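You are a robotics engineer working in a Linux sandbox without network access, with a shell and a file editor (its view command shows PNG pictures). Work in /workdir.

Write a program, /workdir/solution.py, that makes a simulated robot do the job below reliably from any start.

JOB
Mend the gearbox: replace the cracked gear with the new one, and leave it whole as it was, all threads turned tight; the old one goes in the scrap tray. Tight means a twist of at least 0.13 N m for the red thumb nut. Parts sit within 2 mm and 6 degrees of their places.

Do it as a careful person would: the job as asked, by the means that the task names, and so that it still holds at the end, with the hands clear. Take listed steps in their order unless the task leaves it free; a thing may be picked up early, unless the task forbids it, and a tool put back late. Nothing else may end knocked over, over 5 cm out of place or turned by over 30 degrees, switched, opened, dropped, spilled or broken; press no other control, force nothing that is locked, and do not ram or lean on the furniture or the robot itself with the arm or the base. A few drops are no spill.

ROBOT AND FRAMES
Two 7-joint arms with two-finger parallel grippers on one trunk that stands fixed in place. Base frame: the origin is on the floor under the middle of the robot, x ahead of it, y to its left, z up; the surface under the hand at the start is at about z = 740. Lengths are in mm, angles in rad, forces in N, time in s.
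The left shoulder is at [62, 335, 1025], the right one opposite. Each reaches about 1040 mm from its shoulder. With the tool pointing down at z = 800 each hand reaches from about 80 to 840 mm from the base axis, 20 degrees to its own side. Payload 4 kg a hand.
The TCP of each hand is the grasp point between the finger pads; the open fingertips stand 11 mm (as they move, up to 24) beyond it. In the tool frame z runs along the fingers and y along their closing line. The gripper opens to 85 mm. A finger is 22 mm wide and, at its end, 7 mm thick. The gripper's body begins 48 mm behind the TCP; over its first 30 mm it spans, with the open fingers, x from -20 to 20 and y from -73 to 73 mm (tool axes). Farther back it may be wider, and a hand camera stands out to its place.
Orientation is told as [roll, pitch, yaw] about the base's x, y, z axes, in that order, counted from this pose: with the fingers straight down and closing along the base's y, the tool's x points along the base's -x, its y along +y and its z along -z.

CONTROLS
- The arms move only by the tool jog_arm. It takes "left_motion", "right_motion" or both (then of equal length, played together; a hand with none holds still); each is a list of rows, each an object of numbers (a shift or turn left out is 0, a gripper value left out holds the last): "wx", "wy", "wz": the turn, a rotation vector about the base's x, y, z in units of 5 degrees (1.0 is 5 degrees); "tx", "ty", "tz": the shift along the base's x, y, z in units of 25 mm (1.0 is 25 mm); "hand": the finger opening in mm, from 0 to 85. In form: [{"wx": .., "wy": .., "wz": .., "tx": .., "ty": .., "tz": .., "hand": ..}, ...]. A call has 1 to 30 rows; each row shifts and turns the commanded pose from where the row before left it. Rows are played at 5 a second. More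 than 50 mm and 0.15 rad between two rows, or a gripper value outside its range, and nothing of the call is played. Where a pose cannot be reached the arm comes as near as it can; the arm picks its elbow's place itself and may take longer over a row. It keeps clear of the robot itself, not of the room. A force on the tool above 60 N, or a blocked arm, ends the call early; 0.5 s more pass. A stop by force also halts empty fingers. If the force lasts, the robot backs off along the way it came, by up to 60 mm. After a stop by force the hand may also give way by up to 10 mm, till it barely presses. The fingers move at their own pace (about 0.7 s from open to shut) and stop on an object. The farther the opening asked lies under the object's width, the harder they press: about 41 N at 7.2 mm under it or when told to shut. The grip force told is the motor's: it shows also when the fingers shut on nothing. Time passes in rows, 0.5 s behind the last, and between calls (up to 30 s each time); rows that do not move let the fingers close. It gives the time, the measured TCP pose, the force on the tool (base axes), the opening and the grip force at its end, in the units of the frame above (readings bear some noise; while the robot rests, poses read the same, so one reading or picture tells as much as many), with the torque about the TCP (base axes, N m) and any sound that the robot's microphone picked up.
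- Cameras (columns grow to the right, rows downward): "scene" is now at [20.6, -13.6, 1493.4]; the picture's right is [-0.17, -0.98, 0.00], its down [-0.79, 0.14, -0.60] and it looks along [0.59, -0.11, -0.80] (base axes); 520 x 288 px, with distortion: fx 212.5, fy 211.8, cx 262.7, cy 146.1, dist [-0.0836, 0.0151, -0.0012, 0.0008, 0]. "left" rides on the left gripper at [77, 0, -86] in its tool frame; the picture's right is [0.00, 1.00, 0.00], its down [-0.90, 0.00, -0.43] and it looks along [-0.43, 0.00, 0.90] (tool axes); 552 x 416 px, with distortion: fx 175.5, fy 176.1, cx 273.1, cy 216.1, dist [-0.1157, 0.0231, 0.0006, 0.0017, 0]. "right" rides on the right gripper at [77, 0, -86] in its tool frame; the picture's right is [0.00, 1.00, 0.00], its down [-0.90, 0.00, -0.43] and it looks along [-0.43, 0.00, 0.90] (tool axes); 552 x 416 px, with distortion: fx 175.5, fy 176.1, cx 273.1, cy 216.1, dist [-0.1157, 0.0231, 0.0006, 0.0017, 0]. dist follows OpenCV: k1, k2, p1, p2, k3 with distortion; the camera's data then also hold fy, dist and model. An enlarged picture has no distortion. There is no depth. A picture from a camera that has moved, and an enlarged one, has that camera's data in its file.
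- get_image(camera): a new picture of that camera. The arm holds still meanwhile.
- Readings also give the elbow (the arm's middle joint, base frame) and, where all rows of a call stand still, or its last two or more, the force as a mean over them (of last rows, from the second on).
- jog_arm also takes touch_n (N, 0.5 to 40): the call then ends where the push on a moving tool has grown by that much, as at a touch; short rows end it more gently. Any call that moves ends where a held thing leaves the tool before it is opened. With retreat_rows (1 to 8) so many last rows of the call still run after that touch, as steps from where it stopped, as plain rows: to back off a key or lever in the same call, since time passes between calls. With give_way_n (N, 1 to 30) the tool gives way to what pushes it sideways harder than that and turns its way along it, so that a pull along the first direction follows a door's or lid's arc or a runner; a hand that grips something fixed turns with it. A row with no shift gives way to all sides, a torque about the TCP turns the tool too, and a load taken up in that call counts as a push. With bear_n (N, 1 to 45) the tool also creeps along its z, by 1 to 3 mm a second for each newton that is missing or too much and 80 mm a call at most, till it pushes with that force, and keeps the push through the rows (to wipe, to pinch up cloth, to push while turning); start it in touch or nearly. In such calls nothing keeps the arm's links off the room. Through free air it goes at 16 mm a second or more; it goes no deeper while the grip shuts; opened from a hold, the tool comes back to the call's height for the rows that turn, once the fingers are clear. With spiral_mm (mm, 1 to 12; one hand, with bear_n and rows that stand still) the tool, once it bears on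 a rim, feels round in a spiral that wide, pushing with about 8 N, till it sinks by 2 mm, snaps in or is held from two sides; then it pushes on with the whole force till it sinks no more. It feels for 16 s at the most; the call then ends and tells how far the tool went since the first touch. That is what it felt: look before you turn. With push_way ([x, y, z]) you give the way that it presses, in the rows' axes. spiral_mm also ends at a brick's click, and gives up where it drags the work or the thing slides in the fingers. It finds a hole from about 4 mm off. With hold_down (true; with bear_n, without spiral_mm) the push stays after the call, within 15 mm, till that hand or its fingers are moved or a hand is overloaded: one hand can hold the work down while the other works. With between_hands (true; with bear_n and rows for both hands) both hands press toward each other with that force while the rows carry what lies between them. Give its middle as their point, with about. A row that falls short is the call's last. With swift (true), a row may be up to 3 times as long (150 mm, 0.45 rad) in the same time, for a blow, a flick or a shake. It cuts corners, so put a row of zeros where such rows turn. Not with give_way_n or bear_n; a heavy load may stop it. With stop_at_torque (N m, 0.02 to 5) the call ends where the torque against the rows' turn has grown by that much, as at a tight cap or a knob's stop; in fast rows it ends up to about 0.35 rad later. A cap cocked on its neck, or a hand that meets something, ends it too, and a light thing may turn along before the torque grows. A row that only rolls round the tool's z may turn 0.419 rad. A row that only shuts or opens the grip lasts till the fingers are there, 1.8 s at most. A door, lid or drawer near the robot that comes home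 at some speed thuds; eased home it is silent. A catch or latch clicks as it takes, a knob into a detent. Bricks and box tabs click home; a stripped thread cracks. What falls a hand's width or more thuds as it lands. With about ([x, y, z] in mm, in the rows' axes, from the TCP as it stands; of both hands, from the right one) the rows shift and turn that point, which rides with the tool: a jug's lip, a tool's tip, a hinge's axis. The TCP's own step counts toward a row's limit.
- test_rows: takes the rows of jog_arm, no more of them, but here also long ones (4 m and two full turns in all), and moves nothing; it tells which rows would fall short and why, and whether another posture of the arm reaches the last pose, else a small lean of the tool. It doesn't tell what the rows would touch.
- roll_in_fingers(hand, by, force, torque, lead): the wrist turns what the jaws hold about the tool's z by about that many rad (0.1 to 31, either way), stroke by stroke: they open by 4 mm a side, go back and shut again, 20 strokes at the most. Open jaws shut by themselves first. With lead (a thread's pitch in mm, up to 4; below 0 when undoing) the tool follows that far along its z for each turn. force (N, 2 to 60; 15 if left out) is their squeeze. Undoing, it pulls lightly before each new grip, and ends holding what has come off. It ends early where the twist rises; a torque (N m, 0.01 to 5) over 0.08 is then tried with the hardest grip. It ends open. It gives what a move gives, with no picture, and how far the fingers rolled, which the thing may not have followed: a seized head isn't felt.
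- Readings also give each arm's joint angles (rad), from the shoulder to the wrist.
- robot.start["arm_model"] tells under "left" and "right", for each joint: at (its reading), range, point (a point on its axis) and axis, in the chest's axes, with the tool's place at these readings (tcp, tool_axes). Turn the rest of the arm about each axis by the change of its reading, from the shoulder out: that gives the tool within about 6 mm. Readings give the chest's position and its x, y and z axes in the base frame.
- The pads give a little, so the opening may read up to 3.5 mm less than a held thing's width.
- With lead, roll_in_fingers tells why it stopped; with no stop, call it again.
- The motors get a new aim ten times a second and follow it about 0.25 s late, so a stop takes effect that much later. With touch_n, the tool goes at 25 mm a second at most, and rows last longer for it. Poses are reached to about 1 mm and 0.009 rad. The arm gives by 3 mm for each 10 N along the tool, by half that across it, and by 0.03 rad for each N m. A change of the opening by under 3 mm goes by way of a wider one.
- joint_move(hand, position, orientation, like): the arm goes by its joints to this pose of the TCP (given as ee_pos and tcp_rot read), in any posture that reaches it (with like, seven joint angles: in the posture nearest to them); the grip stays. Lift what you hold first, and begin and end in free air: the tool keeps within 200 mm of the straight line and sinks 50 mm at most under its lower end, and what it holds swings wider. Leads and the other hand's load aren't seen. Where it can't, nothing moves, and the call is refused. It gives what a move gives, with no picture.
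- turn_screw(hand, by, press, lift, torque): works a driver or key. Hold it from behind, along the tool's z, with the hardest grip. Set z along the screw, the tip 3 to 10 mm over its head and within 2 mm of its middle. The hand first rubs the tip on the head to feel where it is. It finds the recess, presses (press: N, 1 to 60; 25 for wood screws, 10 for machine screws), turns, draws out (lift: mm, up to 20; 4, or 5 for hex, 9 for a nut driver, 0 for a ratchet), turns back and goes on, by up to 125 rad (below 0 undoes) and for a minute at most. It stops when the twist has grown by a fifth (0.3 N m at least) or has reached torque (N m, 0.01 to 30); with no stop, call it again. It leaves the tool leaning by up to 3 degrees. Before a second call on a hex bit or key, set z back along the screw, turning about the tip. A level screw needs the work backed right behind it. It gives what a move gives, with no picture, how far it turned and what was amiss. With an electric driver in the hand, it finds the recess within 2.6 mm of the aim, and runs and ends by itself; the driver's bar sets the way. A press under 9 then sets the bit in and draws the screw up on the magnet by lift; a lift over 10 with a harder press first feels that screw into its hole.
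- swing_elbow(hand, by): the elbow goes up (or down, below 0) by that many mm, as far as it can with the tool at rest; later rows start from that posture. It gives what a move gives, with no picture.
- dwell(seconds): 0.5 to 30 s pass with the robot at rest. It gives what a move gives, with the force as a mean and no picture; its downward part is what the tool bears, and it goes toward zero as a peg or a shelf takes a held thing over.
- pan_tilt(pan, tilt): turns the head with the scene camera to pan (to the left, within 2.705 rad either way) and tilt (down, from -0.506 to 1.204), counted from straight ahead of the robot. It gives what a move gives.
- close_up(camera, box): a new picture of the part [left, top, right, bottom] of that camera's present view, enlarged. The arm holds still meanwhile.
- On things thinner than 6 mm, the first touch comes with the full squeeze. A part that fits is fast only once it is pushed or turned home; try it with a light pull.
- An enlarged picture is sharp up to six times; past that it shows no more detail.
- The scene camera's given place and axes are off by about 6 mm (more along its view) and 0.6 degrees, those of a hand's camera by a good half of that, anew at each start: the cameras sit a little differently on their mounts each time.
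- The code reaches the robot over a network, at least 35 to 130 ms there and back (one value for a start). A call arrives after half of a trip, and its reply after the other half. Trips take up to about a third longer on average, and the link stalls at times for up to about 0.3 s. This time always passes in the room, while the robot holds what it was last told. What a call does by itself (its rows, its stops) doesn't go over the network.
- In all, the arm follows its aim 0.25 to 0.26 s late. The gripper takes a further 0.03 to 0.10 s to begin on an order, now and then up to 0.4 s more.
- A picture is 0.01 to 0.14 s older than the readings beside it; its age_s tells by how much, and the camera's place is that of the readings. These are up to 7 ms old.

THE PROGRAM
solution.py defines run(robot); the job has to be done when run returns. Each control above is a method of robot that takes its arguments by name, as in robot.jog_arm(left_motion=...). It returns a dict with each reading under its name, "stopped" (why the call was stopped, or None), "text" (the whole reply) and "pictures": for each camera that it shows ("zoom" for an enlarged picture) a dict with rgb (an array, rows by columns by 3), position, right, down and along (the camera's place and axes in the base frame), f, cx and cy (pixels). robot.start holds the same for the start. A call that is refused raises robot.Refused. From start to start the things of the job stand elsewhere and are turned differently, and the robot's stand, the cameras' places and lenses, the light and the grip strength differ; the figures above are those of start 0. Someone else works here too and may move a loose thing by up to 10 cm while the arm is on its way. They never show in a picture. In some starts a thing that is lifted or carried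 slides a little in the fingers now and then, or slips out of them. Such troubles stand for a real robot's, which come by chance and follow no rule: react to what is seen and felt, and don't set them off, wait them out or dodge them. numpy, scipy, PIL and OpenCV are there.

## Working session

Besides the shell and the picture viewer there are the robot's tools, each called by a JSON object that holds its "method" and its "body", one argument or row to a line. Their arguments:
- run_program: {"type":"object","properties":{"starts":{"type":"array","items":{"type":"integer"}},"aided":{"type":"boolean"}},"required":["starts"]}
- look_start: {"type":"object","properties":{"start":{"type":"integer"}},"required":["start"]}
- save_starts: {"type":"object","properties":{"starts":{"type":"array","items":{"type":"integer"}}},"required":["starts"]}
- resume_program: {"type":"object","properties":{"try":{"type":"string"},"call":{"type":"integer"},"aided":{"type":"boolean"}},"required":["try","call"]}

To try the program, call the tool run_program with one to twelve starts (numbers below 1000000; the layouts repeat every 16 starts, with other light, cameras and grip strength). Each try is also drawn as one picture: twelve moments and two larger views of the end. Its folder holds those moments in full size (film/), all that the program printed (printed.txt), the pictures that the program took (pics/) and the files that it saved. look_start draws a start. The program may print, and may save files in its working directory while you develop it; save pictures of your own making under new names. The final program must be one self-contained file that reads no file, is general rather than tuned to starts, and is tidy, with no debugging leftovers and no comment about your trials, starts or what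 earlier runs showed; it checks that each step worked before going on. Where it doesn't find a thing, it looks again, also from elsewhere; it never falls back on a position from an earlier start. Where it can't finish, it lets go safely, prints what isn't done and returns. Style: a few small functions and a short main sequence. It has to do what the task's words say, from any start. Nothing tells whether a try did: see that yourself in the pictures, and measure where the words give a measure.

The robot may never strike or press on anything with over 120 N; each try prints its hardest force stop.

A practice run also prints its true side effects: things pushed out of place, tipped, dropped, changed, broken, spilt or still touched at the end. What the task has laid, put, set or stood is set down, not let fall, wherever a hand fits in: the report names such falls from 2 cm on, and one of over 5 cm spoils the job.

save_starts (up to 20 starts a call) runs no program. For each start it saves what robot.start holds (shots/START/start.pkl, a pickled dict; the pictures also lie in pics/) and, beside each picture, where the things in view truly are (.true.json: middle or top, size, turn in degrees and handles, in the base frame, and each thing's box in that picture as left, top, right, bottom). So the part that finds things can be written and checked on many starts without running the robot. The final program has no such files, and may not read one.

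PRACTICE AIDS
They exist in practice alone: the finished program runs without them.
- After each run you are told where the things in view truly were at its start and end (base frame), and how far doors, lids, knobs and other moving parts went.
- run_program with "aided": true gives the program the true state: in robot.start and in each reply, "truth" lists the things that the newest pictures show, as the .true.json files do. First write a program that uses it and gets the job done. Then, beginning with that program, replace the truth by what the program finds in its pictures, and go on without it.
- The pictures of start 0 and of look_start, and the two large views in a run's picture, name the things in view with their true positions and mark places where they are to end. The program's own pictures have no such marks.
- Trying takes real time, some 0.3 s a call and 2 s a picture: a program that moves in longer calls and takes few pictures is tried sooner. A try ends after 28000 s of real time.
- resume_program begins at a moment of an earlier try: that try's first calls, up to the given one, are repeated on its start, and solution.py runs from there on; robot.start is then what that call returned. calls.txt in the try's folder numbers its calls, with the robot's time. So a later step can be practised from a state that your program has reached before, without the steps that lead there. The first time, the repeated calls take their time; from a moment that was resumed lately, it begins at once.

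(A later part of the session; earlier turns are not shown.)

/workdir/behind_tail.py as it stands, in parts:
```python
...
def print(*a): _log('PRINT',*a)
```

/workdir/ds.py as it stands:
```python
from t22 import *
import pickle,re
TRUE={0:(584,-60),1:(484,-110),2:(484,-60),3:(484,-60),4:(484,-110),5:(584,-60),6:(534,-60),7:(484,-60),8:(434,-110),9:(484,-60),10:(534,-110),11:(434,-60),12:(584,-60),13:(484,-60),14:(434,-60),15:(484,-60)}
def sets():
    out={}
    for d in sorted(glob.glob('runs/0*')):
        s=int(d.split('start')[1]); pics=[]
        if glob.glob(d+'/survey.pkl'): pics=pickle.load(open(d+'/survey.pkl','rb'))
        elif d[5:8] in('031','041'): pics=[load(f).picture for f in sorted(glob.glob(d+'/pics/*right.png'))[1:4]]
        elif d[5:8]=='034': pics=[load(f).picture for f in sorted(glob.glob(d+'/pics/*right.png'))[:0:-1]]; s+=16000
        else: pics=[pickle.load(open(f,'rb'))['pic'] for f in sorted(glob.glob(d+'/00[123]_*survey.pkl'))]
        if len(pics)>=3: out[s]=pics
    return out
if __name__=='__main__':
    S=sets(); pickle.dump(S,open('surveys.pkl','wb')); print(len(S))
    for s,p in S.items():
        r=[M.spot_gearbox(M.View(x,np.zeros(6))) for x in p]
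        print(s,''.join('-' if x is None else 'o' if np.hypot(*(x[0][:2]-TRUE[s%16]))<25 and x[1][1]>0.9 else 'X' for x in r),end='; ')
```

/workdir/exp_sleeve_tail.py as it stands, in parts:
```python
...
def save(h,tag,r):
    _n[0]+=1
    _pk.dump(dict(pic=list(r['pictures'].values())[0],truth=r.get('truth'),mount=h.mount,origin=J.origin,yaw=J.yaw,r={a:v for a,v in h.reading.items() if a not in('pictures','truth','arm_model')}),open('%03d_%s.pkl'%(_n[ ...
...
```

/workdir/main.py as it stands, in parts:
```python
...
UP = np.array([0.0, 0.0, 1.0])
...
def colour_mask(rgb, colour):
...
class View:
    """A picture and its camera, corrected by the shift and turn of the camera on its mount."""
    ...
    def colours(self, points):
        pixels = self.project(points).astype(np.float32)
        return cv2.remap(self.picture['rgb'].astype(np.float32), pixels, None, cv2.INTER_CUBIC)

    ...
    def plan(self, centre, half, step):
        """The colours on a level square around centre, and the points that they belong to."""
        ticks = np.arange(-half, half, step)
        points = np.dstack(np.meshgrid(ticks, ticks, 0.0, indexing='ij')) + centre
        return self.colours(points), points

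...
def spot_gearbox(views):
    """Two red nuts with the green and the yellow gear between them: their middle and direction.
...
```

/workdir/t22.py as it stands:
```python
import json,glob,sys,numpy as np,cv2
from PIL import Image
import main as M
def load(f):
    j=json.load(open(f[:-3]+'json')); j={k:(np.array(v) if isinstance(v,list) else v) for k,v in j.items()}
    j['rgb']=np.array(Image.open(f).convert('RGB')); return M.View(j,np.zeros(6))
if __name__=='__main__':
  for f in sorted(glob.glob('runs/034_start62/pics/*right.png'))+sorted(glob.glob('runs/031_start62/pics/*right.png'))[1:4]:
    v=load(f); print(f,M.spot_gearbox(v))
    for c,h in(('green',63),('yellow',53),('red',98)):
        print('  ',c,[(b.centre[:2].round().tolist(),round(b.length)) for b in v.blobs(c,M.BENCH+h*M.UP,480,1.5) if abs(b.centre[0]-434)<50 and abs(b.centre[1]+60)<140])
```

```bash
cd /workdir; cat t35.py; echo ------; cat t26.py; echo ------; cat t27.py; ls runs | tail -15; ls runs/054_start96* ; ls runs/054_start96*/pics
```

```text
from t27 import *
V=[load(f) for f in sorted(glob.glob('runs/054_start96/pics/*right.png'))[1:8]]
for name,col,h,p in (('nutR','red',98,(584,-162)),('nutL','red',98,(584,42)),('green','green',63,(584,-102)),('yel','yellow',53,(584,-64))):
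    p=np.array([*p,740.+h])
    print(name,[[(round(apart(b.centre,p)),round(b.length)) for b in v.blobs(col,BENCH+h*UP,480,1.5) if apart(b.centre,p)<max(40,b.length*.7)] for v in V])
    print('   hsv',[cv2.cvtColor(np.median(v.around(p,5 if col=='red' else 20),1)[None].astype(np.float32)+3,cv2.COLOR_RGB2HSV)[0,0].round(2).astype(float).round(2).tolist() for v in V[:4]])
------
from ds import *
from main import *
import time
src=open('t25.py').read(); exec(src[src.index('def cands'):src.index('for s,p in S')])
S=pickle.load(open('surveys.pkl','rb'))
from collections import Counter
res=Counter();errs=[];fm=Counter();tm=Counter();tt=0
for s,p in S.items():
  for n in sorted({3,len(p)}):
    V=[View(x,np.zeros(6)) for x in p[:n]]; t=time.process_time(); r=spot_gearbox(V); tt=max(tt,time.process_time()-t)
    ok=lambda c:np.hypot(*(c[0][:2]-TRUE[s%16]))<25 and c[1][1]>0.98
    k='none' if r is None else 'ok' if ok(r) else 'WRONG'; res[n,k]+=1
    if k!='ok': print(s,n,k,end='; ')
    else: errs.append((np.hypot(*(r[0][:2]-TRUE[s%16])),abs(r[1][0])))
    C=list(cands(V)); fm[n,int(max([min(c[2]) for c in C if not ok(c)],default=0))]+=1; tm[n,int(max([min(c[2]) for c in C if ok(c)],default=0))]+=1
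print('\n',res,'\nmax err',np.max(errs,0),'\nfalse votes',sorted(fm.items()),'\ntrue votes',sorted(tm.items()),'cpu',tt)
------
from t22 import *
from main import *
import pickle
class R: start=pickle.load(open('shots/11/start.pkl','rb'))
def mkjob(views,o):
    j=Job(R); j.origin=np.array([*o,740.]); j.yaw=np.pi/2; j.map_bench(views); return j
if __name__=='__main__':
    fs=sorted(glob.glob('runs/041_start75/pics/*right.png'))
    print([f[-13:] for f in fs[:12]])
    j=mkjob([load(f) for f in fs[1:4]],(434,-60))
    V=[load(f'runs/041_start75/pics/{n}_right.png') for n in (279,281,283)]
    for b in j.candidates(j.cracked,V): print(b, j.backdrop.query(at_height(b.centre+CAMERA*heading(ACROSS),740))[0])
    for v in V: print([(b.centre.round(),round(b.length),round(b.breadth)) for b in v.blobs('yellow',j.origin+8*UP,500,1.2) if apart(b.centre,np.array([507,-102]))<30])
    g=np.array([507,-102,740.]); around=(0.7*55+12)*outline(2,2); print('mat around',np.mean(j.taken.query(g+around)[0]>3))
    for yaw in np.arange(0,3.7,0.3): print(round(yaw,1),round(j.backdrop.query(g+CAMERA*heading(yaw))[0]))
    rgb,pts=V[0].plan(j.origin,330,0.8); im=np.clip(rgb,0,255).astype(np.uint8)
    for p in j.backdrop.data:
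        i,k=((p-pts[0,0])[:2]/0.8).astype(int)
        if 0<=i<len(im) and 0<=k<len(im): im[i,k]=(255,0,255)
    Image.fromarray(im[::-1,::-1]).save('p75.png')
051_start90
052_start90
053_start90
054_start100
054_start101
054_start102
054_start103
054_start104
054_start105
054_start106
054_start107
054_start96
054_start97
054_start98
054_start99
calls.txt
film
film.png
pics
printed.txt
solution.py
000_left.json
000_left.png
000_right.json
000_right.png
000_scene.json
000_scene.png
008_right.json
008_right.png
010_right.json
010_right.png
013_right.json
013_right.png
016_right.json
016_right.png
018_right.json
018_right.png
020_right.json
020_right.png
023_right.json
023_right.png
027_right.json
027_right.png
029_right.json
029_right.png
032_right.json
032_right.png
035_right.json
035_right.png
037_right.json
037_right.png
039_right.json
039_right.png
042_right.json
042_right.png
046_right.json
046_right.png
048_right.json
048_right.png
051_right.json
051_right.png
053_right.json
053_right.png
056_right.json
056_right.png
058_right.json
058_right.png
060_right.json
060_right.png
064_right.json
064_right.png
066_right.json
066_right.png
068_right.json
068_right.png
071_right.json
071_right.png
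073_right.json
073_right.png
075_right.json
075_right.png
077_right.json
077_right.png
081_right.json
081_right.png
083_right.json
083_right.png
085_right.json
085_right.png
088_right.json
088_right.png
090_right.json
090_right.png
092_right.json
092_right.png
094_right.json
094_right.png
098_right.json
098_right.png
100_right.json
100_right.png
102_right.json
102_right.png
104_right.json
104_right.png
107_right.json
107_right.png
109_right.json
109_right.png
111_right.json
111_right.png
115_right.json
115_right.png
117_right.json
117_right.png
119_right.json
119_right.png
121_right.json
121_right.png
124_right.json
124_right.png
126_right.json
126_right.png
128_right.json
128_right.png
132_right.json
132_right.png
134_right.json
134_right.png
136_right.json
136_right.png
138_right.json
138_right.png
140_right.json
140_right.png
142_right.json
142_right.png
144_right.json
144_right.png
148_right.json
148_right.png
150_right.json
150_right.png
152_right.json
152_right.png
154_right.json
154_right.png
156_right.json
156_right.png
158_right.json
158_right.png
160_right.json
160_right.png
164_right.json
164_right.png
166_right.json
166_right.png
168_right.json
168_right.png
170_right.json
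170_right.png
172_right.json
172_right.png
174_right.json
174_right.png
176_right.json
176_right.png
180_right.json
180_right.png
182_right.json
182_right.png
184_right.json
184_right.png
186_right.json
186_right.png
188_right.json
188_right.png
190_right.json
190_right.png
192_right.json
192_right.png
196_right.json
196_right.png
198_right.json
198_right.png
200_right.json
200_right.png
202_right.json
202_right.png
204_right.json
204_right.png
206_right.json
206_right.png
208_right.json
208_right.png
```

```bash
cd /workdir; sed -n 133,346p main.py; sed -n 468,730p main.py; sed -n 935,979p main.py
```

```text
# ---------------------------------------------------------------- seeing

def colour_mask(rgb, colour):
    rgb = np.maximum(rgb, 0) + 3
    hue, saturation, value = cv2.split(cv2.cvtColor(rgb, cv2.COLOR_RGB2HSV))
    if colour in HUES:
        middle, spread = HUES[colour]
        return (np.abs((hue - middle + 180) % 360 - 180) < spread) & (saturation > 0.33)
    blueness = np.uint8(100 * np.clip(np.log(rgb[..., 2] / rgb[..., 0]) + 0.3, 0, 1)) * (value > 25)
    mat = blueness > cv2.threshold(blueness[blueness > 0], 0, 1, cv2.THRESH_OTSU)[0]
    return mat if colour == 'mat' else ~mat & (saturation < 0.33)


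def morph(mask, operation, size):
    disc = cv2.getStructuringElement(cv2.MORPH_ELLIPSE, (size, size))
    return cv2.morphologyEx(mask.astype(np.uint8), operation, disc)


def contours(mask):
    return cv2.findContours(mask, cv2.RETR_EXTERNAL, cv2.CHAIN_APPROX_NONE)[0]


def solid(mask, grain):
    """The mask without its cracks, holes and specks."""
    mask = morph(mask, cv2.MORPH_CLOSE, grain)
    return morph(cv2.drawContours(mask, contours(mask), -1, 1, cv2.FILLED), cv2.MORPH_OPEN, grain)


def ring(radius):
    """The brightness slopes around a dark disc."""
    offsets = np.mgrid[-17:18, -17:18].transpose(1, 2, 0)
    distance = np.linalg.norm(offsets, axis=2, keepdims=True) + 1e-6
    weight = np.exp(-(distance - radius) ** 2 / 2)
    return (offsets / distance * weight / weight.sum()).astype(np.float32)


class View:
    """A picture and its camera, corrected by the shift and turn of the camera on its mount."""

    def __init__(self, picture, mount):
        self.picture = picture
        axes = np.column_stack([picture['right'], picture['down'], picture['along']])
        self.origin = picture['position'] + axes @ mount[:3]
        self.axes = axes @ Rotation.from_rotvec(mount[3:]).as_matrix()

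    def project(self, points):
        lens = self.picture
        local = (points - self.origin) @ self.axes
        flat = local[..., :2] / np.maximum(local[..., 2:], 1)
        if 'dist' in lens:
            square = (flat ** 2).sum(-1, keepdims=True)
            flat = flat * (1 + lens['dist'][0] * square + lens['dist'][1] * square ** 2)
        return flat * [lens['f'], lens.get('fy', lens['f'])] + [lens['cx'], lens['cy']]

    def colours(self, points):
        pixels = self.project(points).astype(np.float32)
        return cv2.remap(self.picture['rgb'].astype(np.float32), pixels, None, cv2.INTER_CUBIC)

    def around(self, centre, radius):
        """The colours on a level circle."""
        return self.colours(centre + radius * outline(2, 2)[None])

    def plan(self, centre, half, step):
        """The colours on a level square around centre, and the points that they belong to."""
        ticks = np.arange(-half, half, step)
        points = np.dstack(np.meshgrid(ticks, ticks, 0.0, indexing='ij')) + centre
        return self.colours(points), points

    def blobs(self, colour, centre, half, step, grain=0):
        """The patches of one colour on that square; with a grain, as solid shapes."""
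        rgb, points = self.plan(centre, half, step)
        mask = morph(colour_mask(rgb, colour), cv2.MORPH_OPEN, 3)
        mask = solid(mask, grain) if grain else mask
        found = []
        for edge in cv2.findContours(mask, cv2.RETR_LIST, cv2.CHAIN_APPROX_NONE)[0]:
            edge = edge[:, 0, ::-1].astype(np.float32) * np.float32(step)
            if cv2.contourArea(edge, oriented=True) > 20:
                moments, (_, sides, degrees) = cv2.moments(edge), cv2.minAreaRect(edge)
                middle = points[0, 0] + np.array([moments['m10'], moments['m01'], 0]) / moments['m00']
                angle = np.radians(degrees + 90 * (sides[1] > sides[0]))
                found.append(Blob(middle, max(sides) + step, min(sides) + step, angle))
        return found

    def lifted(self, blob, length):
        """A thing of that length that looks too large lies nearer to the camera, on top of something."""
        centre = self.origin + (blob.centre - self.origin) * length / blob.length
        return blob._replace(centre=centre - 4 * UP) if centre[2] > blob.centre[2] + 9 else blob

    def circles(self, centre, half, radius, tint=(1, 1, 1)):
        """The middles of the dark discs of about that radius on that square, the clearest first."""
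        step = radius / 12
        rgb, points = self.plan(centre, half + 19 * step, step)
        slope = np.dstack(np.gradient(cv2.GaussianBlur(rgb @ np.float32(tint), (0, 0), 1)))
        slope /= cv2.dilate(np.linalg.norm(slope, axis=2), np.ones((7, 7)))[..., None] + 1
        score = np.max([cv2.matchTemplate(slope, ring(size), cv2.TM_CCORR) for size in (10, 11, 12, 13, 14.3)], 0)
        peaks = (score == cv2.dilate(score, np.ones((25, 25)))) & (score > 0.42)
        found = []
        for i, j in sorted(np.argwhere(peaks[2:-2, 2:-2]), key=lambda peak: -score[tuple(peak + 2)]):
            weight = np.maximum(score[i:i + 5, j:j + 5, None] - 0.85 * score[i + 2, j + 2], 0)
            found.append((points[i + 17:i + 22, j + 17:j + 22] * weight).sum((0, 1)) / weight.sum())
        return found


def spot_gearbox(views):
    """Two red nuts with the green and the yellow gear between them: their middle and direction.

    Most views must agree on the place of each of the four; what is printed on the leaflet shifts from view to view.
    """
    def patches(colour, height, most):
        return [[blob.centre for blob in view.blobs(colour, BENCH + height * UP, 480, 1.5) if 7 < blob.length < most]
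                for view in views]

    def votes(seen, place, within):
        return sum(any(apart(centre, place) < within for centre in centres) for centres in seen)

    nuts, gears, found = patches('red', 98, 42), [patches('green', 63, 75), patches('yellow', 53, 75)], []
    for first, second in permutations(sum(nuts, []), 2):
        if abs(apart(first, second) - 2 * STUD) < 20:
            middle, axis = (first + second) / 2, (second - first) / apart(first, second)
            counts = [votes(nuts, first, 15), votes(nuts, second, 15)]
            counts += [votes(seen, middle + along * axis, 35) for seen, along in zip(gears, SHAFTS)]
            if min(counts) > len(views) / 2:
                found.append((sum(counts), middle, axis))
    return max(found, key=lambda fit: fit[0])[1:] if found else None


def shaft_holes(view, middle, axis):
    """The bar's three inner holes, in the order of the axis."""
    span = SHAFTS[2] - SHAFTS[0]
    for first, second, third in permutations(view.circles(middle, 66, 3.45)[:12], 3):
        if apart(first + third, 2 * second) < 3 and apart((third - first) / span, axis) < 0.25:
            return np.array([first, second, third])
    return None


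def solve_mount(sightings, middle, axis):
    """The camera's error on its mount and the middle hole, from the holes' pixels in several pictures."""
    def misses(guess):
        mount, holes = guess[:6], guess[6:9] + np.outer([-1, 0, 1], guess[9:])
        offsets = [(View(picture, mount).project(holes) - pixels).ravel() for picture, pixels in sightings]
        return np.concatenate(offsets + [mount[:3] / 10, mount[3:] / 0.02])

    guess = np.concatenate([np.zeros(6), middle, axis * (SHAFTS[1] - SHAFTS[0])])
    best = least_squares(misses, guess, loss='soft_l1', f_scale=0.5, x_scale='jac')
    if len(sightings) < 5 or np.median(np.abs(best.fun)) > 1:
        raise Mishap('the views of the bar do not agree')
    return best.x[:6], best.x[6:9]


def spot_bar(view, bar, middle):
    """The loose bar, by its row of five holes."""
    holes, found = np.array(view.circles(middle, 160, 3.45)[:16]), []
    for first, last in permutations(holes, 2):
        centre, span, angle = (first + last) / 2, apart(first, last), np.arctan2(*(last - first)[1::-1])
        along, aside, _ = attitude(-angle).apply(holes - centre).T * 2 * STUD / span
        miss = np.median([np.hypot(along - shaft, 5 * aside).min() for shaft in SHAFTS])
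        if miss < 8 and -5 < span - 2 * STUD < 45:
            found.append((miss + span / 10, Blob(centre, span, bar.breadth, angle)))
    return view.lifted(min(found, key=lambda fit: fit[0])[1], 2 * STUD) if found else None


def spot_bar_on_edge(view, bar, middle):
    """A thin strip that is brighter than both its sides, for the bar's length and no farther."""
    grid = np.dstack(np.meshgrid(np.arange(-190, 190), np.arange(-100, 100), bar.breadth - bar.rim))
    strip = np.tile(np.pad(np.ones(bar.length), 20, constant_values=-1), (3, 1)) / (3 * bar.length)
    found = []
    for angle in np.arange(0, np.pi, 0.02):
        points = middle + grid @ attitude(-angle).as_matrix()
        red = view.colours(points)[..., 0]
        ridge = cv2.erode(red, np.ones((3, 1))) > 1.15 * np.maximum(np.roll(red, 7, 0), np.roll(red, -7, 0)) + 3
        _, score, _, (j, i) = cv2.minMaxLoc(cv2.filter2D(np.float32(ridge), -1, strip, borderType=cv2.BORDER_CONSTANT))
        found.append((score, Blob(points[i, j], bar.length, bar.height, angle)))
    score, blob = max(found, key=lambda fit: fit[0])
    return blob if score > 0.85 else None


def spot_gears(view, gear, top):
    """What may be that gear, be it flat, askew or on edge."""
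    def face_up(blob):
        pinion = view.around(blob.centre, 12).sum(2)
        level = blob.centre[2] < top[2] + 1 and blob.length <= OBLONG * blob.breadth
        return level and np.abs(np.diff(pinion)).mean() > 0.04 * pinion.mean()

    def worn(blob):
        """The old gear has a dark ring inside its teeth, but only on its upper face."""
        groove, face = (np.median(view.around(blob.centre, radius).max(2)) for radius in (21, 19))
        return groove < 0.8 * face

    blobs = [view.lifted(blob, gear.length) for blob in view.blobs(gear.colour, top, 90, 0.6, grain=9)
             if -5 < blob.length - gear.length < 16 and blob.breadth > 0.28 * blob.length]
    return [blob for blob in blobs if not face_up(blob) or worn(blob) == gear.worn]


def spot_shapes(view, part, top):
    """What has the part's colour and size; a small part may lie on its side."""
    def misfit(blob):
        return np.abs(np.subtract(shapes, (blob.breadth, blob.length))).max(1).min()

    shapes = [(part.breadth, part.length)] + part.small * [sorted((part.breadth, part.height))]
    blobs = view.blobs(part.colour, top, part.length / 2 + 60, 0.3 if part.small else 0.6, grain=9)
    return [blob for blob in blobs if misfit(blob) < 2 + 0.08 * part.length + 0.25 * apart(blob.centre, top)]


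def spot_bores(view, nut, top):
    """Nuts by their bores, which show even against the red of the tray."""
    def in_nut(centre):
        bore, face = view.around(centre, 1), view.around(centre, 6)
        return colour_mask(face, nut.colour).all() and bore.max(2).mean() < 0.5 * face.max(2).min()

    return [Blob(centre, nut.length, nut.breadth, 0.0) for centre in view.circles(top, 70, 2.7) if in_nut(centre)]


# ---------------------------------------------------------------- moving

    def grip(self, opening):
        self.load = None
        self.play([{'hand': float(opening)}, {}, {}])

    def look(self, centre, half):
        """An enlarged picture of the level square around centre."""
        first_position, first_rotation = self.first_pose
        edge = centre + half * outline(2, 2)
        as_at_first = first_position + (first_rotation * self.rotation.inv()).apply(edge - self.position)
        whole = self.robot.start['pictures']['right']
        pixels = View(whole, self.mount).project(as_at_first)
        box = np.clip([pixels.min(0) - 3, pixels.max(0) + 3], 0, whole['rgb'].shape[1::-1])
        reply = self.robot.close_up(camera='right', box=box.astype(int).ravel().tolist())
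        return View(reply['pictures']['zoom'], self.mount)

    def survey(self, lookouts):
        """Wide pictures of the bench from high up."""
        views = []
        for lookout in lookouts:
            self.go(np.array(lookout), ACROSS, 0.0)
            views.append(View(self.robot.get_image(camera='right')['pictures']['right'], self.mount))
        return views


def take_up_posture(hand):
    """Puts the left hand aside and gives the right arm a raised elbow and an unwound wrist."""
    shift = LEFT_REST - hand.reading['left_ee_pos']
    count = int(np.linalg.norm(shift) / 40) + 1
    hand.robot.jog_arm(left_motion=[row(shift[2] / 4 * UP)] * 4 + [row(at_height(shift, 0) / count)] * count)
    hand.reading = hand.robot.swing_elbow(hand='right', by=60)
    middle = [440.0, -240.0, 1090.0]
    hand.go(np.array(middle))
    hand.reading = hand.robot.joint_move(hand='right', position=middle, orientation=[0, 0, ACROSS], like=ELBOW_UP)


# ---------------------------------------------------------------- the job

class Job:
    """The parts, what is known of the bench, and the steps of the repair."""

    def __init__(self, robot):
        self.hand = Hand(robot)
        self.nuts = [Part('thumb nut', 'red', 20, 20, 12, 12, 18.7, 2.5, along, 90) for along in (-STUD, STUD)]
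        self.bar = Part('bar', 'grey', 226, 24, 8, 8, 24, 1.2, 0, 82)
        self.sleeve = Part('sleeve', 'yellow', 12, 12, 19, 19, 12, 3.2, SHAFTS[1], 63)
        self.green = Part('green gear', 'green', 55, 55, 8, 27, 20, 10.2, SHAFTS[0], 55)
        self.cracked = Part('cracked gear', 'yellow', 55, 55, 8, 18, 27, 9.2, SHAFTS[1], 45, worn=True)
        self.new = Part('new gear', 'yellow', 55, 55, 8, 18, 27, 9.2, SHAFTS[1], 45, seated=False)
        self.tray = Part('scrap tray', 'red', 120, 120, 28, 28, seated=False)
        self.gears = [self.green, self.cracked, self.new]
        self.parts = [*self.nuts, self.bar, self.sleeve, *self.gears, self.tray]
        self.origin, self.yaw = BENCH, ACROSS   # the gearbox's middle on the bench, and its direction
        self.taken = self.backdrop = None       # where the mat is not free, and where tall things stand on it
        self.walls = None                       # the near sides and the tops of these
        self.tilt = 0.0                         # the lean at which the hand's load is to be set down

    def seat(self, part):
        return self.origin + part.along * heading(self.yaw) + part.level * UP

    def local(self, points):
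        """Along, aside and up, in the gearbox's axes."""
        return attitude(-self.yaw).apply(points - self.origin).T

    def over(self, point):
        return at_height(point, self.origin[2] + TRAVEL)

    def rise(self, level=TRAVEL):
        """Draws the hand away from the deck's edge, lifts it to that height over the bench and sets it upright."""
        hand = self.hand
        along, aside, height = self.local(hand.position - FINGERTIP * hand.rotation.apply(UP))
        overlap = DECK[1] + max(hand.load.breadth / 2 + 4 if hand.load else 0, 16) - abs(aside)
        if overlap > 0 and height < DECK[2] - 5 and abs(along) < DECK[0]:
            away = np.sign(aside) * overlap * heading(self.yaw + ACROSS)
            hand.go(hand.position + away + 2 * UP, step=5, touch_n=4)
        if hand.position[2] < self.origin[2] + level - 3:
            hand.go(at_height(hand.position, self.origin[2] + level), step=15)
        if abs(hand.lean) > 0.1 and hand.load is not self.bar:
            hand.go(hand.position, lean=0.0)

    def carry(self, part, goal, yaw, lean=0.0):
        """Takes the held part to over the goal, as low as it can go, so that it would not fall far."""
        def level(point):
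            along, aside, _ = self.local(point + outline(part.length, part.breadth, yaw))
            gap = np.hypot(np.maximum(np.abs(along) - STUD, 0), aside).min()
            return np.interp(gap, [38, 75], [OVER_GEARBOX, OVER_PARTS]) + part.reach + FINGERTIP

        hand = self.hand
        if max(abs(lean), abs(hand.lean), abs(yaw - hand.yaw) * (part is self.bar)) > 0.1:
            self.rise()
            hand.go(self.over(goal), yaw, lean)
        else:
            self.rise(level(hand.position))
            path = np.linspace(hand.position, goal, int(apart(hand.position, goal) / 30) + 2)[1:]
            hand.follow([at_height(point, self.origin[2] + level(point)) for point in path], yaw)

    def attempt(self, step, *parts):
        """Does a step; after a mishap it frees the hand and begins the step anew."""
        for tries_left in range(11, -1, -1):
            try:
                return step(*parts)
            except Mishap as mishap:
                print(mishap)
                self.free_hand()
                if not tries_left:
                    raise

    def free_hand(self):
        """Puts down whatever the hand holds, at worst right where it is, and lifts the hand clear."""
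        hand = self.hand
        for tries_left in range(3, -1, -1):
            try:
                if hand.load and tries_left:
                    self.park(hand.load)
                elif hand.load:
                    hand.load.place = at_height(hand.position, self.origin[2])
                    hand.lower(hand.load.place)
            except Mishap as mishap:
                print(mishap)
        hand.grip(np.clip(hand.reading['right_grip_width'] + 8, 26, 85))
        self.rise()

    # Finding things

    def find_gearbox(self):
        views = self.hand.survey(LOOKOUTS)
        found = spot_gearbox(views) or spot_gearbox(views + self.hand.survey(OTHER_LOOKOUTS))
        if not found:
            raise Mishap('the gearbox is not in sight')
        middle, axis = found
        hole = self.calibrate(at_height(middle + SHAFTS[1] * axis, BENCH[2] + BAR_TOP), axis)
        self.origin, self.yaw = hole - SHAFTS[1] * axis - BAR_TOP * UP, np.arctan2(axis[1], axis[0])
        first, second = (self.nut_top(nut) for nut in self.nuts)
        if abs(apart(first, second) - 2 * STUD) > 2:
            raise Mishap('the nuts are not where the bar puts them')
        self.origin = at_height((first + second) / 2, self.origin[2])
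        self.yaw = np.arctan2(*(second - first)[1::-1])
        self.map_bench([View(view.picture, self.hand.mount) for view in views])

    def calibrate(self, middle, axis):
        """Looks at the bar's holes from all round, to learn how the camera sits. Gives the middle hole."""
        sightings = []
        for yaw, lean, aside, distance in ((ACROSS, 0, 50, 170), (ACROSS, 0, 70, 85), (ACROSS, 0.4, 40, 80),
                                           (ACROSS, -0.4, 40, 80), (ACROSS, 0, 10, 70), (0.5, 0, 70, 75),
                                           (0.5, 0, 40, 150), (2.8, 0, 40, 150), (2.8, 0, 60, 70)):
            self.hand.go(middle + attitude(yaw, lean).apply([aside, 0, distance]), yaw, lean)
            view = self.hand.look(middle, 58 if sightings else 75)
            holes = shaft_holes(view, middle, axis)
            if holes is not None:
                sightings.append((view.picture, view.project(holes)))
                middle = holes[1] if len(sightings) == 1 else middle
        self.hand.mount, hole = solve_mount(sightings, middle, axis)
        return hole

    def nut_top(self, nut):
        top = self.seat(nut) + nut.height * UP
        self.hand.go(self.over(top + 60 * heading(ACROSS)), ACROSS, 0.0)
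        circles = self.hand.look(top, 25).circles(top, 10, 9.8, tint=(-1, 1, 0))
        if not circles:
            raise Mishap('a thumb nut is not on its stud')
        return circles[0]

    def map_bench(self, views):
        """Notes where the mat is free, what stands behind it and to its right, and where the loose things lie."""
        plans = [view.plan(self.origin, 520, 4) for view in views]
        points = plans[0][1].reshape(-1, 3)
        mat = np.any([morph(colour_mask(rgb, 'mat'), cv2.MORPH_OPEN, 3) for rgb, _ in plans], 0)
        border, taken = morph(mat, cv2.MORPH_GRADIENT, 3).ravel(), morph(~mat, cv2.MORPH_OPEN, 3).ravel() > 0
        self.taken = cKDTree(points[taken])
        for part in self.parts:
            part.place, part.angle = self.seat(part), self.yaw
        for part in (self.new, self.tray):
            for blob in self.candidates(part, views)[:1]:
                part.place, part.angle = blob.centre - part.rim * UP, blob.angle
                taken &= np.abs(attitude(-part.angle).apply(points - part.place)).max(1) > part.length / 2 + 25
        along, aside, _ = self.local(points)
        tall = taken & ((aside < -52) | (along < -390))
        tall = morph(tall.reshape(mat.shape), cv2.MORPH_OPEN, 9).ravel() > 0
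        self.taken, self.backdrop = cKDTree(points[taken]), cKDTree(points[tall])
        sides = [points[tall & (border > 0)][::2] + height * UP for height in (30, 120, 220)]
        self.walls = np.vstack([*sides, points[tall][::37] + 220 * UP])

    def candidates(self, part, views):
        """What the wide views show on the mat that is something like that part, the likeliest first."""
        around = (0.7 * part.length + 12) * outline(2, 2) - part.rim * UP
        blobs = [blob for view in views for blob in view.blobs(part.colour, self.origin + part.rim * UP, 500, 1.2)
                 if 0.7 * part.length - 4 < blob.length < 1.2 * part.length + 16
                 and blob.breadth < 1.2 * part.breadth + 16
                 and np.mean(self.taken.query(blob.centre + around)[0] > 3) > 0.3]
        blobs.sort(key=lambda blob: abs(blob.breadth - part.breadth) + apart(blob.centre, part.place) / 60)
        found = []
        for blob in blobs:
            if all(apart(blob.centre, other.centre) > 20 for other in found):
                found.append(blob)
        return found[:4]

    def guesses(self, part):
        """Where to look for a part: where it was, where wide views show its like, about the deck, in the tray."""
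        yield part.place
        yield from (blob.centre for blob in self.candidates(part, self.hand.survey(LOOKOUTS)))
        yield from self.origin + attitude(self.yaw).apply(list(product((0, -80, 80), (0, 140), [0])))
        yield self.tray.place
        yield from (blob.centre for blob in self.candidates(part, self.hand.survey(OTHER_LOOKOUTS)))

    def locate(self, part):
        if not any(self.close_in(part, guess) for guess in self.guesses(part)) and not self.peek(part):
            part.seated = True
            raise Mishap(f'the {part.name} is not in sight')

    def close_in(self, part, guess):
        """Brings the camera straight over the part, if that lies near the guess, and notes how it lies."""
        def room(point):
            return self.backdrop.query(at_height(point, self.origin[2]))[0]

        for _ in range(4):
            yaws = [yaw for yaw in (ACROSS, ASLANT) if room(guess + CAMERA * heading(yaw)) > 40]
            if not yaws or room(guess) < 3:
                return False
            on_deck = part.small and np.all(np.abs(self.local(guess))[:2] < DECK[:2])
            top = at_height(guess, self.origin[2] + on_deck * DECK[2] + part.rim)
            blob = self.sight(part, top, yaws[0])
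            if blob is None:
                return False
            guess = blob.centre - part.rim * UP
            if apart(guess, top) < 8:
                part.toppled = blob.length / blob.breadth > OBLONG * part.length / part.breadth
                part.inverted &= apart(guess, part.place) < 25
                part.place = at_height(guess, top[2] - part.rim) if part.awry else guess
                part.angle = blob.angle + ACROSS * (part.toppled and part.height < part.breadth)
                return True
        return False

    def sight(self, part, top, yaw):
        """What is like the part and nearest to that point in a close view, but is not known as another part."""
        if part is self.bar:
            self.hand.go(self.over(top + 45 * heading(yaw)) + 40 * UP, yaw, 0.0)
            view = self.hand.look(top, 160)
            return spot_bar(view, part, top) or spot_bar_on_edge(view, part, top)
        self.hand.go(self.over(top + CAMERA * heading(yaw)), yaw, 0.0)
        view = self.hand.look(top, part.length / 2 + 60)
        blobs = (spot_gears if part in self.gears else spot_shapes)(view, part, top)
        blobs += spot_bores(view, part, top) if part in self.nuts else []
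        twins = [other for other in self.parts if other is not part and other.colour == part.colour]
        blobs = [blob for blob in blobs if all(apart(blob.centre, twin.place) > 6 for twin in twins)]
        return min(blobs, key=lambda blob: apart(blob.centre, top), default=None)

    def peek(self, part):
        """Looks in under the deck from the front, and notes the part's place if it is there."""
        front, axis = heading(self.yaw + ACROSS), heading(self.yaw)
        edge = self.origin + DECK[1] * front + 7 * UP
        lookout = edge + 110 * front + 52 * axis + 65 * UP
        self.hand.go(self.over(lookout), self.yaw, 0.0)
        self.hand.lower(lookout)
        blobs = [blob for centre in (edge - 48 * axis, edge + 48 * axis)
                 for blob in self.hand.look(centre, 70).blobs(part.colour, centre, 70, 0.4, grain=9)
                 if abs((blob.centre - edge) @ front) < 24 and 0.7 * part.length < blob.length < part.length + 24]
        self.rise()
        if blobs:
            part.place = max(blobs, key=lambda blob: blob.length * blob.breadth).centre - 7 * UP
            part.toppled, part.angle = part.small, self.yaw + ACROSS
        return bool(blobs)

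    # Planning

    # Steps

    def take_off(self, part):
        self.grasp(part)
        self.park(part)

    def scrap(self, gear):
        self.locate(self.tray)
        self.take(gear)
        self.set_down(gear, *self.choose(gear, self.grips(gear, self.tray.place + TRAY_FLOOR * UP)))
        self.locate(self.tray)
        self.close_in(gear, self.tray.place)
        if apart(gear.place, self.tray.place) > 42:
            raise Mishap(f'the {gear.name} is not in the tray')

    def put_on(self, part):
        self.take(part)
        part.seated = True
        if part in self.nuts:
            self.screw_on(part)
        else:
            self.slide_on(part)
        self.hand.grip(part.opening)
        part.place, part.angle = self.seat(part), self.yaw
        self.rise()


def run(robot):
    job = Job(robot)
    steps = [(job.find_gearbox,)]
    steps += [(job.take_off, part) for part in (*job.nuts, job.bar, job.sleeve, job.green)]
    steps += [(job.scrap, job.cracked)]
    steps += [(job.put_on, part) for part in (job.new, job.green, job.sleeve, job.bar, *job.nuts)]
    try:
        take_up_posture(job.hand)
        while steps:
            job.attempt(*steps[0])
            steps.pop(0)
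        print('The gearbox is mended and the cracked gear lies in the scrap tray.')
    except (Mishap, robot.Refused) as reason:
        print(f'Stopped: {reason}. Not done:')
        for step, *parts in steps:
            print(' ', step.__name__.replace('_', ' '), *(part.name for part in parts))
        job.free_hand()
    job.hand.go(np.array(LOOKOUTS[0]), ACROSS, 0.0)
```

View /workdir/runs/054_start96/pics/008_right.png

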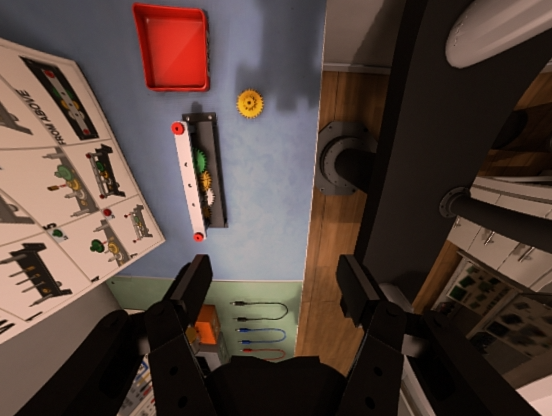

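```bash
cd /workdir; cat t22.py | head -30; cat ds.py | head -30; cat t25.py | head -30
```

```text
import json,glob,sys,numpy as np,cv2
from PIL import Image
import main as M
def load(f):
    j=json.load(open(f[:-3]+'json')); j={k:(np.array(v) if isinstance(v,list) else v) for k,v in j.items()}
    j['rgb']=np.array(Image.open(f).convert('RGB')); return M.View(j,np.zeros(6))
if __name__=='__main__':
  for f in sorted(glob.glob('runs/034_start62/pics/*right.png'))+sorted(glob.glob('runs/031_start62/pics/*right.png'))[1:4]:
    v=load(f); print(f,M.spot_gearbox(v))
    for c,h in(('green',63),('yellow',53),('red',98)):
        print('  ',c,[(b.centre[:2].round().tolist(),round(b.length)) for b in v.blobs(c,M.BENCH+h*M.UP,480,1.5) if abs(b.centre[0]-434)<50 and abs(b.centre[1]+60)<140])
from t22 import *
import pickle,re
TRUE={0:(584,-60),1:(484,-110),2:(484,-60),3:(484,-60),4:(484,-110),5:(584,-60),6:(534,-60),7:(484,-60),8:(434,-110),9:(484,-60),10:(534,-110),11:(434,-60),12:(584,-60),13:(484,-60),14:(434,-60),15:(484,-60)}
def sets():
    out={}
    for d in sorted(glob.glob('runs/0*')):
        s=int(d.split('start')[1]); pics=[]
        if glob.glob(d+'/survey.pkl'): pics=pickle.load(open(d+'/survey.pkl','rb'))
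        elif d[5:8] in('031','041'): pics=[load(f).picture for f in sorted(glob.glob(d+'/pics/*right.png'))[1:4]]
        elif d[5:8]=='034': pics=[load(f).picture for f in sorted(glob.glob(d+'/pics/*right.png'))[:0:-1]]; s+=16000
        else: pics=[pickle.load(open(f,'rb'))['pic'] for f in sorted(glob.glob(d+'/00[123]_*survey.pkl'))]
        if len(pics)>=3: out[s]=pics
    return out
if __name__=='__main__':
    S=sets(); pickle.dump(S,open('surveys.pkl','wb')); print(len(S))
    for s,p in S.items():
        r=[M.spot_gearbox(M.View(x,np.zeros(6))) for x in p]
        print(s,''.join('-' if x is None else 'o' if np.hypot(*(x[0][:2]-TRUE[s%16]))<25 and x[1][1]>0.9 else 'X' for x in r),end='; ')
from ds import *
from main import *
S=pickle.load(open('surveys.pkl','rb'))
def cands(views):
    def centres(colour,height,most):
        return [np.array([b.centre for b in v.blobs(colour,BENCH+height*UP,480,1.5) if 7<b.length<most]).reshape(-1,3) for v in views]
    R,G,Y=centres('red',98,42),centres('green',63,75),centres('yellow',53,75)
    plans=[v.plan(BENCH,520,4) for v in views]
    mat=np.any([morph(colour_mask(rgb,'mat'),cv2.MORPH_OPEN,3) for rgb,_ in plans],0)
    tree=cKDTree(plans[0][1][mat])
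    sup=lambda L,p,t:sum(len(a)>0 and np.linalg.norm(a[:,:2]-p[:2],axis=1).min()<t for a in L)
    for a,b in permutations(np.vstack(R),2):
        d=apart(a,b)
        if abs(d-204)>20: continue
        m,ax=(a+b)/2,(b-a)/d
        s=[sup(R,a,15),sup(R,b,15),sup(G,m+SHAFTS[0]*ax,35),sup(Y,m+SHAFTS[1]*ax,35)]
        if min(s)==0: continue
        f=np.mean(tree.query(at_height(m,BENCH[2])+outline(290,150,np.arctan2(ax[1],ax[0])))[0]<4)
        yield m,ax,s,f
for s,p in S.items():
  for n in sorted({3,len(p)}):
    C=list(cands([View(x,np.zeros(6)) for x in p[:n]]))
    ok=lambda c:np.hypot(*(c[0][:2]-TRUE[s%16]))<25 and c[1][1]>0.98
    T=[c for c in C if ok(c)];F=[c for c in C if not ok(c)]
    print(s,n,'true',len(T),(np.array(max(T,key=lambda c:sum(c[2]))[2]).tolist(),round(float(min(c[3] for c in T)),2)) if T else None,'false',len(F),(np.array(max(F,key=lambda c:sum(c[2]))[2]).tolist(),round(float(max(c[3] for c in F)),2),max(F,key=lambda c:c[3])[0][:2].round().tolist(),max(F,key=lambda c:c[3])[1][:2].round(2).tolist()) if F else '')
W=Image.new('RGB',(3*552,2*416))
for i,x in enumerate(S[40]+S[53]): W.paste(Image.fromarray(x['rgb']),((i%3)*552,(i//3)*416))
W.save('v62.png')
```

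```bash
cd /workdir; cat > t36.py <<'E'
from ds import *
from main import *
S=pickle.load(open('surveys.pkl','rb'))
for d in sorted(glob.glob('runs/046_*')+glob.glob('runs/054_*')):
    s=int(d.split('start')[1]); S[s]=[load(f).picture for f in sorted(glob.glob(d+'/pics/*right.png'))[1:4]]
pickle.dump(S,open('surveys2.pkl','wb'))
rows=[]
for s,p in S.items():
    px=np.vstack([x['rgb'].reshape(-1,3) for x in p[:3]]).astype(np.float32)
    ok=px[px.max(1)<250]
    w=np.median(ok[ok.min(1)>=np.percentile(ok.min(1),98)],0)
    V=View(p[0],np.zeros(6)); o=np.array([*TRUE[s%16],740.])
    bar=np.median(V.colours((o+90.7*UP+np.linspace(-80,80,60)[:,None]*[0,1,0])[None])[0],0)
    mat=np.median(V.plan(o+[-110,0,0],60,4)[0].reshape(-1,3),0)
    L=lambda c:np.log(c/c[1])[[0,2]]
    rows.append([s,*L(w),w.min(),*L(bar),bar.max(),*L(mat),*L(bar/w),*L(mat/w),np.mean(px.max(1)>=250)])
rows=np.array(rows); rows=rows[np.argsort(rows[:,1]-rows[:,2])]
np.set_printoptions(precision=2,suppress=True,linewidth=200,threshold=10000)
print('s | white r b min | bar r b max | mat r b | bar/w | mat/w | clipped')
print(rows[list(range(0,8))+list(range(8,len(rows)-10,8))+list(range(len(rows)-10,len(rows)))]); print(len(rows)); print(np.median(rows,0)); print(rows.std(0)); print(rows.min(0)); print(rows.max(0))
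E
time python3 t36.py
```

```text
s | white r b min | bar r b max | mat r b | bar/w | mat/w | clipped
[[1610.     -0.08    0.1   169.      0.     -0.    254.15   -0.11    0.14    0.08   -0.11   -0.03    0.04    0.  ]
 [   5.     -0.11    0.06  178.      0.02    0.    252.32   -0.17    0.19    0.13   -0.06   -0.06    0.13    0.  ]
 [  40.     -0.11    0.06  196.     -0.05    0.    254.44   -0.23    0.17    0.05   -0.06   -0.13    0.1     0.04]
 [  61.     -0.09    0.07  191.      0.01   -0.01  254.5    -0.13    0.11    0.1    -0.08   -0.04    0.04    0.  ]
 [  87.     -0.07    0.07  173.      0.      0.    255.      0.25   -0.07    0.07   -0.07    0.32   -0.13    0.  ]
 [1601.     -0.08    0.06  189.      0.      0.    254.54   -0.16    0.13    0.08   -0.05   -0.08    0.07    0.  ]
 [  62.     -0.08    0.04  180.     -0.05    0.02  241.94   -0.25    0.13    0.03   -0.02   -0.17    0.09    0.  ]
 [  83.     -0.11    0.    155.     -0.01    0.    218.14   -0.23    0.19    0.1     0.     -0.12    0.19    0.  ]
 [  57.     -0.06    0.05  217.      0.     -0.    254.81   -0.1     0.07    0.06   -0.05   -0.04    0.02    0.01]
 [  13.     -0.07    0.02  155.     -0.02   -0.02  248.22   -0.18    0.11    0.05   -0.04   -0.11    0.09    0.  ]
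 [  59.     -0.05   -0.01  187.     -0.     -0.    254.91   -0.15    0.11    0.05    0.01   -0.1     0.12    0.  ]
 [  85.      0.01    0.02  185.     -0.01    0.03  211.67   -0.2     0.25   -0.01    0.01   -0.2     0.23    0.  ]
 [  35.      0.01    0.    172.     -0.      0.    254.99   -0.18    0.21   -0.01    0.     -0.19    0.21    0.  ]
 [  96.      0.02    0.01  185.      0.19   -0.07  248.8    -0.01    0.05    0.17   -0.08   -0.03    0.05    0.  ]
 [  88.     -0.     -0.04  193.      0.      0.    254.19   -0.13    0.2     0.01    0.04   -0.13    0.24    0.  ]
 [  92.      0.01   -0.05  185.     -0.03    0.04  221.9    -0.04    0.21   -0.04    0.09   -0.05    0.27    0.  ]
 [  10.      0.04   -0.04  198.      0.02   -0.02  238.09   -0.1     0.08   -0.02    0.02   -0.14    0.12    0.  ]
 [  72.      0.03   -0.06  153.      0.01    0.01  226.91   -0.1     0.22   -0.02    0.08   -0.13    0.28    0.  ]
 [ 107.      0.02   -0.09  176.     -0.01   -0.01  234.05   -0.19    0.16   -0.03    0.08   -0.21    0.25    0.  ]
 [  81.      0.05   -0.08  170.      0.      0.    254.25   -0.15    0.17   -0.05    0.08   -0.2     0.25    0.  ]
 [   1.      0.06   -0.08  170.      0.      0.    254.55   -0.12    0.15   -0.06    0.08   -0.18    0.23    0.  ]
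 [  36.      0.06   -0.09  178.      0.     -0.01  254.81   -0.06    0.15   -0.05    0.08   -0.12    0.23    0.  ]
 [  47.      0.02   -0.12  190.      0.     -0.    254.98   -0.18    0.1    -0.02    0.12   -0.21    0.22    0.  ]
 [  64.      0.06   -0.12  170.      0.01    0.    230.07   -0.16    0.16   -0.04    0.12   -0.21    0.27    0.  ]
 [   4.      0.07   -0.1   166.      0.02   -0.01  254.24    0.02    0.13   -0.06    0.09   -0.05    0.23    0.  ]
 [  91.      0.06   -0.12  152.      0.03   -0.02  230.12   -0.14    0.14   -0.03    0.1    -0.21    0.26    0.  ]
 [  77.      0.03   -0.16  171.     -0.      0.    254.97   -0.17    0.09   -0.04    0.16   -0.2     0.24    0.  ]
 [1608.      0.09   -0.13  155.      0.03    0.    238.76   -0.04    0.15   -0.06    0.13   -0.13    0.29    0.  ]
 [  20.      0.08   -0.14  158.      0.02   -0.02  254.22   -0.02    0.09   -0.06    0.12   -0.1     0.23    0.  ]
 [  95.      0.04   -0.2   174.      0.      0.    255.     -0.15    0.06   -0.04    0.2    -0.19    0.26    0.  ]]
109
[ 66.     0.01  -0.03 183.     0.     0.   253.46  -0.15   0.15  -0.01   0.03  -0.15   0.18   0.  ]
[1585.61    0.04    0.06   17.56    0.03    0.01   14.1     0.12    0.07    0.04    0.06    0.12    0.09    0.01]
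[  0.    -0.11  -0.2  148.    -0.05  -0.07 179.22  -0.27  -0.12  -0.08  -0.11  -0.24  -0.15   0.  ]
[16062.       0.09     0.11   233.       0.19     0.05   255.       0.46     0.25     0.17     0.2      0.46     0.3      0.06]
real	0m11.745s
user	0m10.836s
sys	0m0.571s
```

```bash
cd /workdir; cat > t37.py <<'E'
from ds import *
from main import *
S=pickle.load(open('surveys2.pkl','rb'))
def balance(pictures):
    rgb=np.vstack([p['rgb'] for p in pictures]).astype(np.float32)
    pale=~colour_mask(rgb,'mat')&(rgb.min(2)>np.maximum(0.5*rgb.max(2),70))&(rgb.max(2)<245)
    white=np.median(rgb[pale]/rgb[pale].mean(1,keepdims=True),0)
    return 1/white,pale.mean()
if __name__=='__main__':
    rows=np.array([[s,*balance(p[:3])[0],balance(p[:3])[1]] for s,p in S.items()])
    rows=rows[np.argsort(rows[:,1]-rows[:,3])]
    np.set_printoptions(precision=2,suppress=True,linewidth=200,threshold=10000)
    print(rows[list(range(0,10))+list(range(10,len(rows)-5,10))+list(range(len(rows)-5,len(rows)))]); print(np.median(rows,0),rows.std(0),rows.min(0))
    W=Image.new('RGB',(3*552,2*416))
    g=balance(S[96])[0]
    for k,gg in enumerate((np.ones(3,np.float32),g)):
        rgb=S[96][0]['rgb']*gg
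        W.paste(Image.fromarray(np.clip(rgb,0,255).astype(np.uint8)),(0,416*k))
        m=np.zeros(rgb.shape,np.uint8)
        for c,col in (('grey',(128,128,128)),('mat',(0,0,255)),('red',(255,0,0)),('yellow',(255,255,0)),('green',(0,255,0))): m[colour_mask(rgb,c)]=col
        W.paste(Image.fromarray(m),(552,416*k))
        pl=View({**S[96][0],'rgb':rgb},np.zeros(6)).plan(np.array([584,-60,740.]),520,2.5)[0]
        m=np.zeros(pl.shape,np.uint8)
        for c,col in (('grey',(128,128,128)),('mat',(0,0,255)),('red',(255,0,0)),('yellow',(255,255,0)),('green',(0,255,0))): m[colour_mask(pl,c)]=col
        W.paste(Image.fromarray(m),(1104,416*k))
        print(spot_gearbox([View({**p,'rgb':p['rgb']*gg},np.zeros(6)) for p in S[96]]))
    W.save('m2.png')
E
time python3 t37.py
```

```text
[[   96.       0.84     1.04     1.19     0.27]
 [   98.       0.88     0.98     1.19     0.25]
 [   80.       0.87     0.99     1.18     0.24]
 [   87.       0.88     1.       1.17     0.27]
 [   20.       0.89     0.98     1.16     0.28]
 [   57.       0.9      0.98     1.16     0.33]
 [   95.       0.91     0.95     1.17     0.27]
 [    3.       0.89     0.99     1.15     0.25]
 [   78.       0.91     0.98     1.15     0.32]
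 [   61.       0.9      0.99     1.14     0.27]
 [  104.       0.91     0.96     1.15     0.3 ]
 [   66.       0.92     0.97     1.14     0.22]
 [   64.       0.93     0.98     1.12     0.29]
 [   49.       0.93     0.98     1.1      0.29]
 [   86.       0.94     0.99     1.09     0.27]
 [   42.       0.94     1.       1.08     0.28]
 [   70.       0.96     0.98     1.07     0.28]
 [   74.       0.97     0.97     1.06     0.27]
 [    6.       0.99     0.97     1.05     0.32]
 [   83.       1.       0.97     1.03     0.22]
 [   46.       1.01     0.97     1.02     0.37]
 [   73.       1.03     0.98     1.       0.32]
 [16062.       1.07     0.97     0.97     0.32]
 [   62.       1.07     0.97     0.97     0.32]
 [   40.       1.09     0.99     0.94     0.3 ]]
[66.    0.94  0.98  1.09  0.29] [1585.61    0.04    0.01    0.05    0.04] [0.   0.84 0.95 0.94 0.21]
None
(array([588.42, -56.57, 838.  ]), array([0., 1., 0.]))
real	0m24.084s
user	0m22.363s
sys	0m2.117s
```

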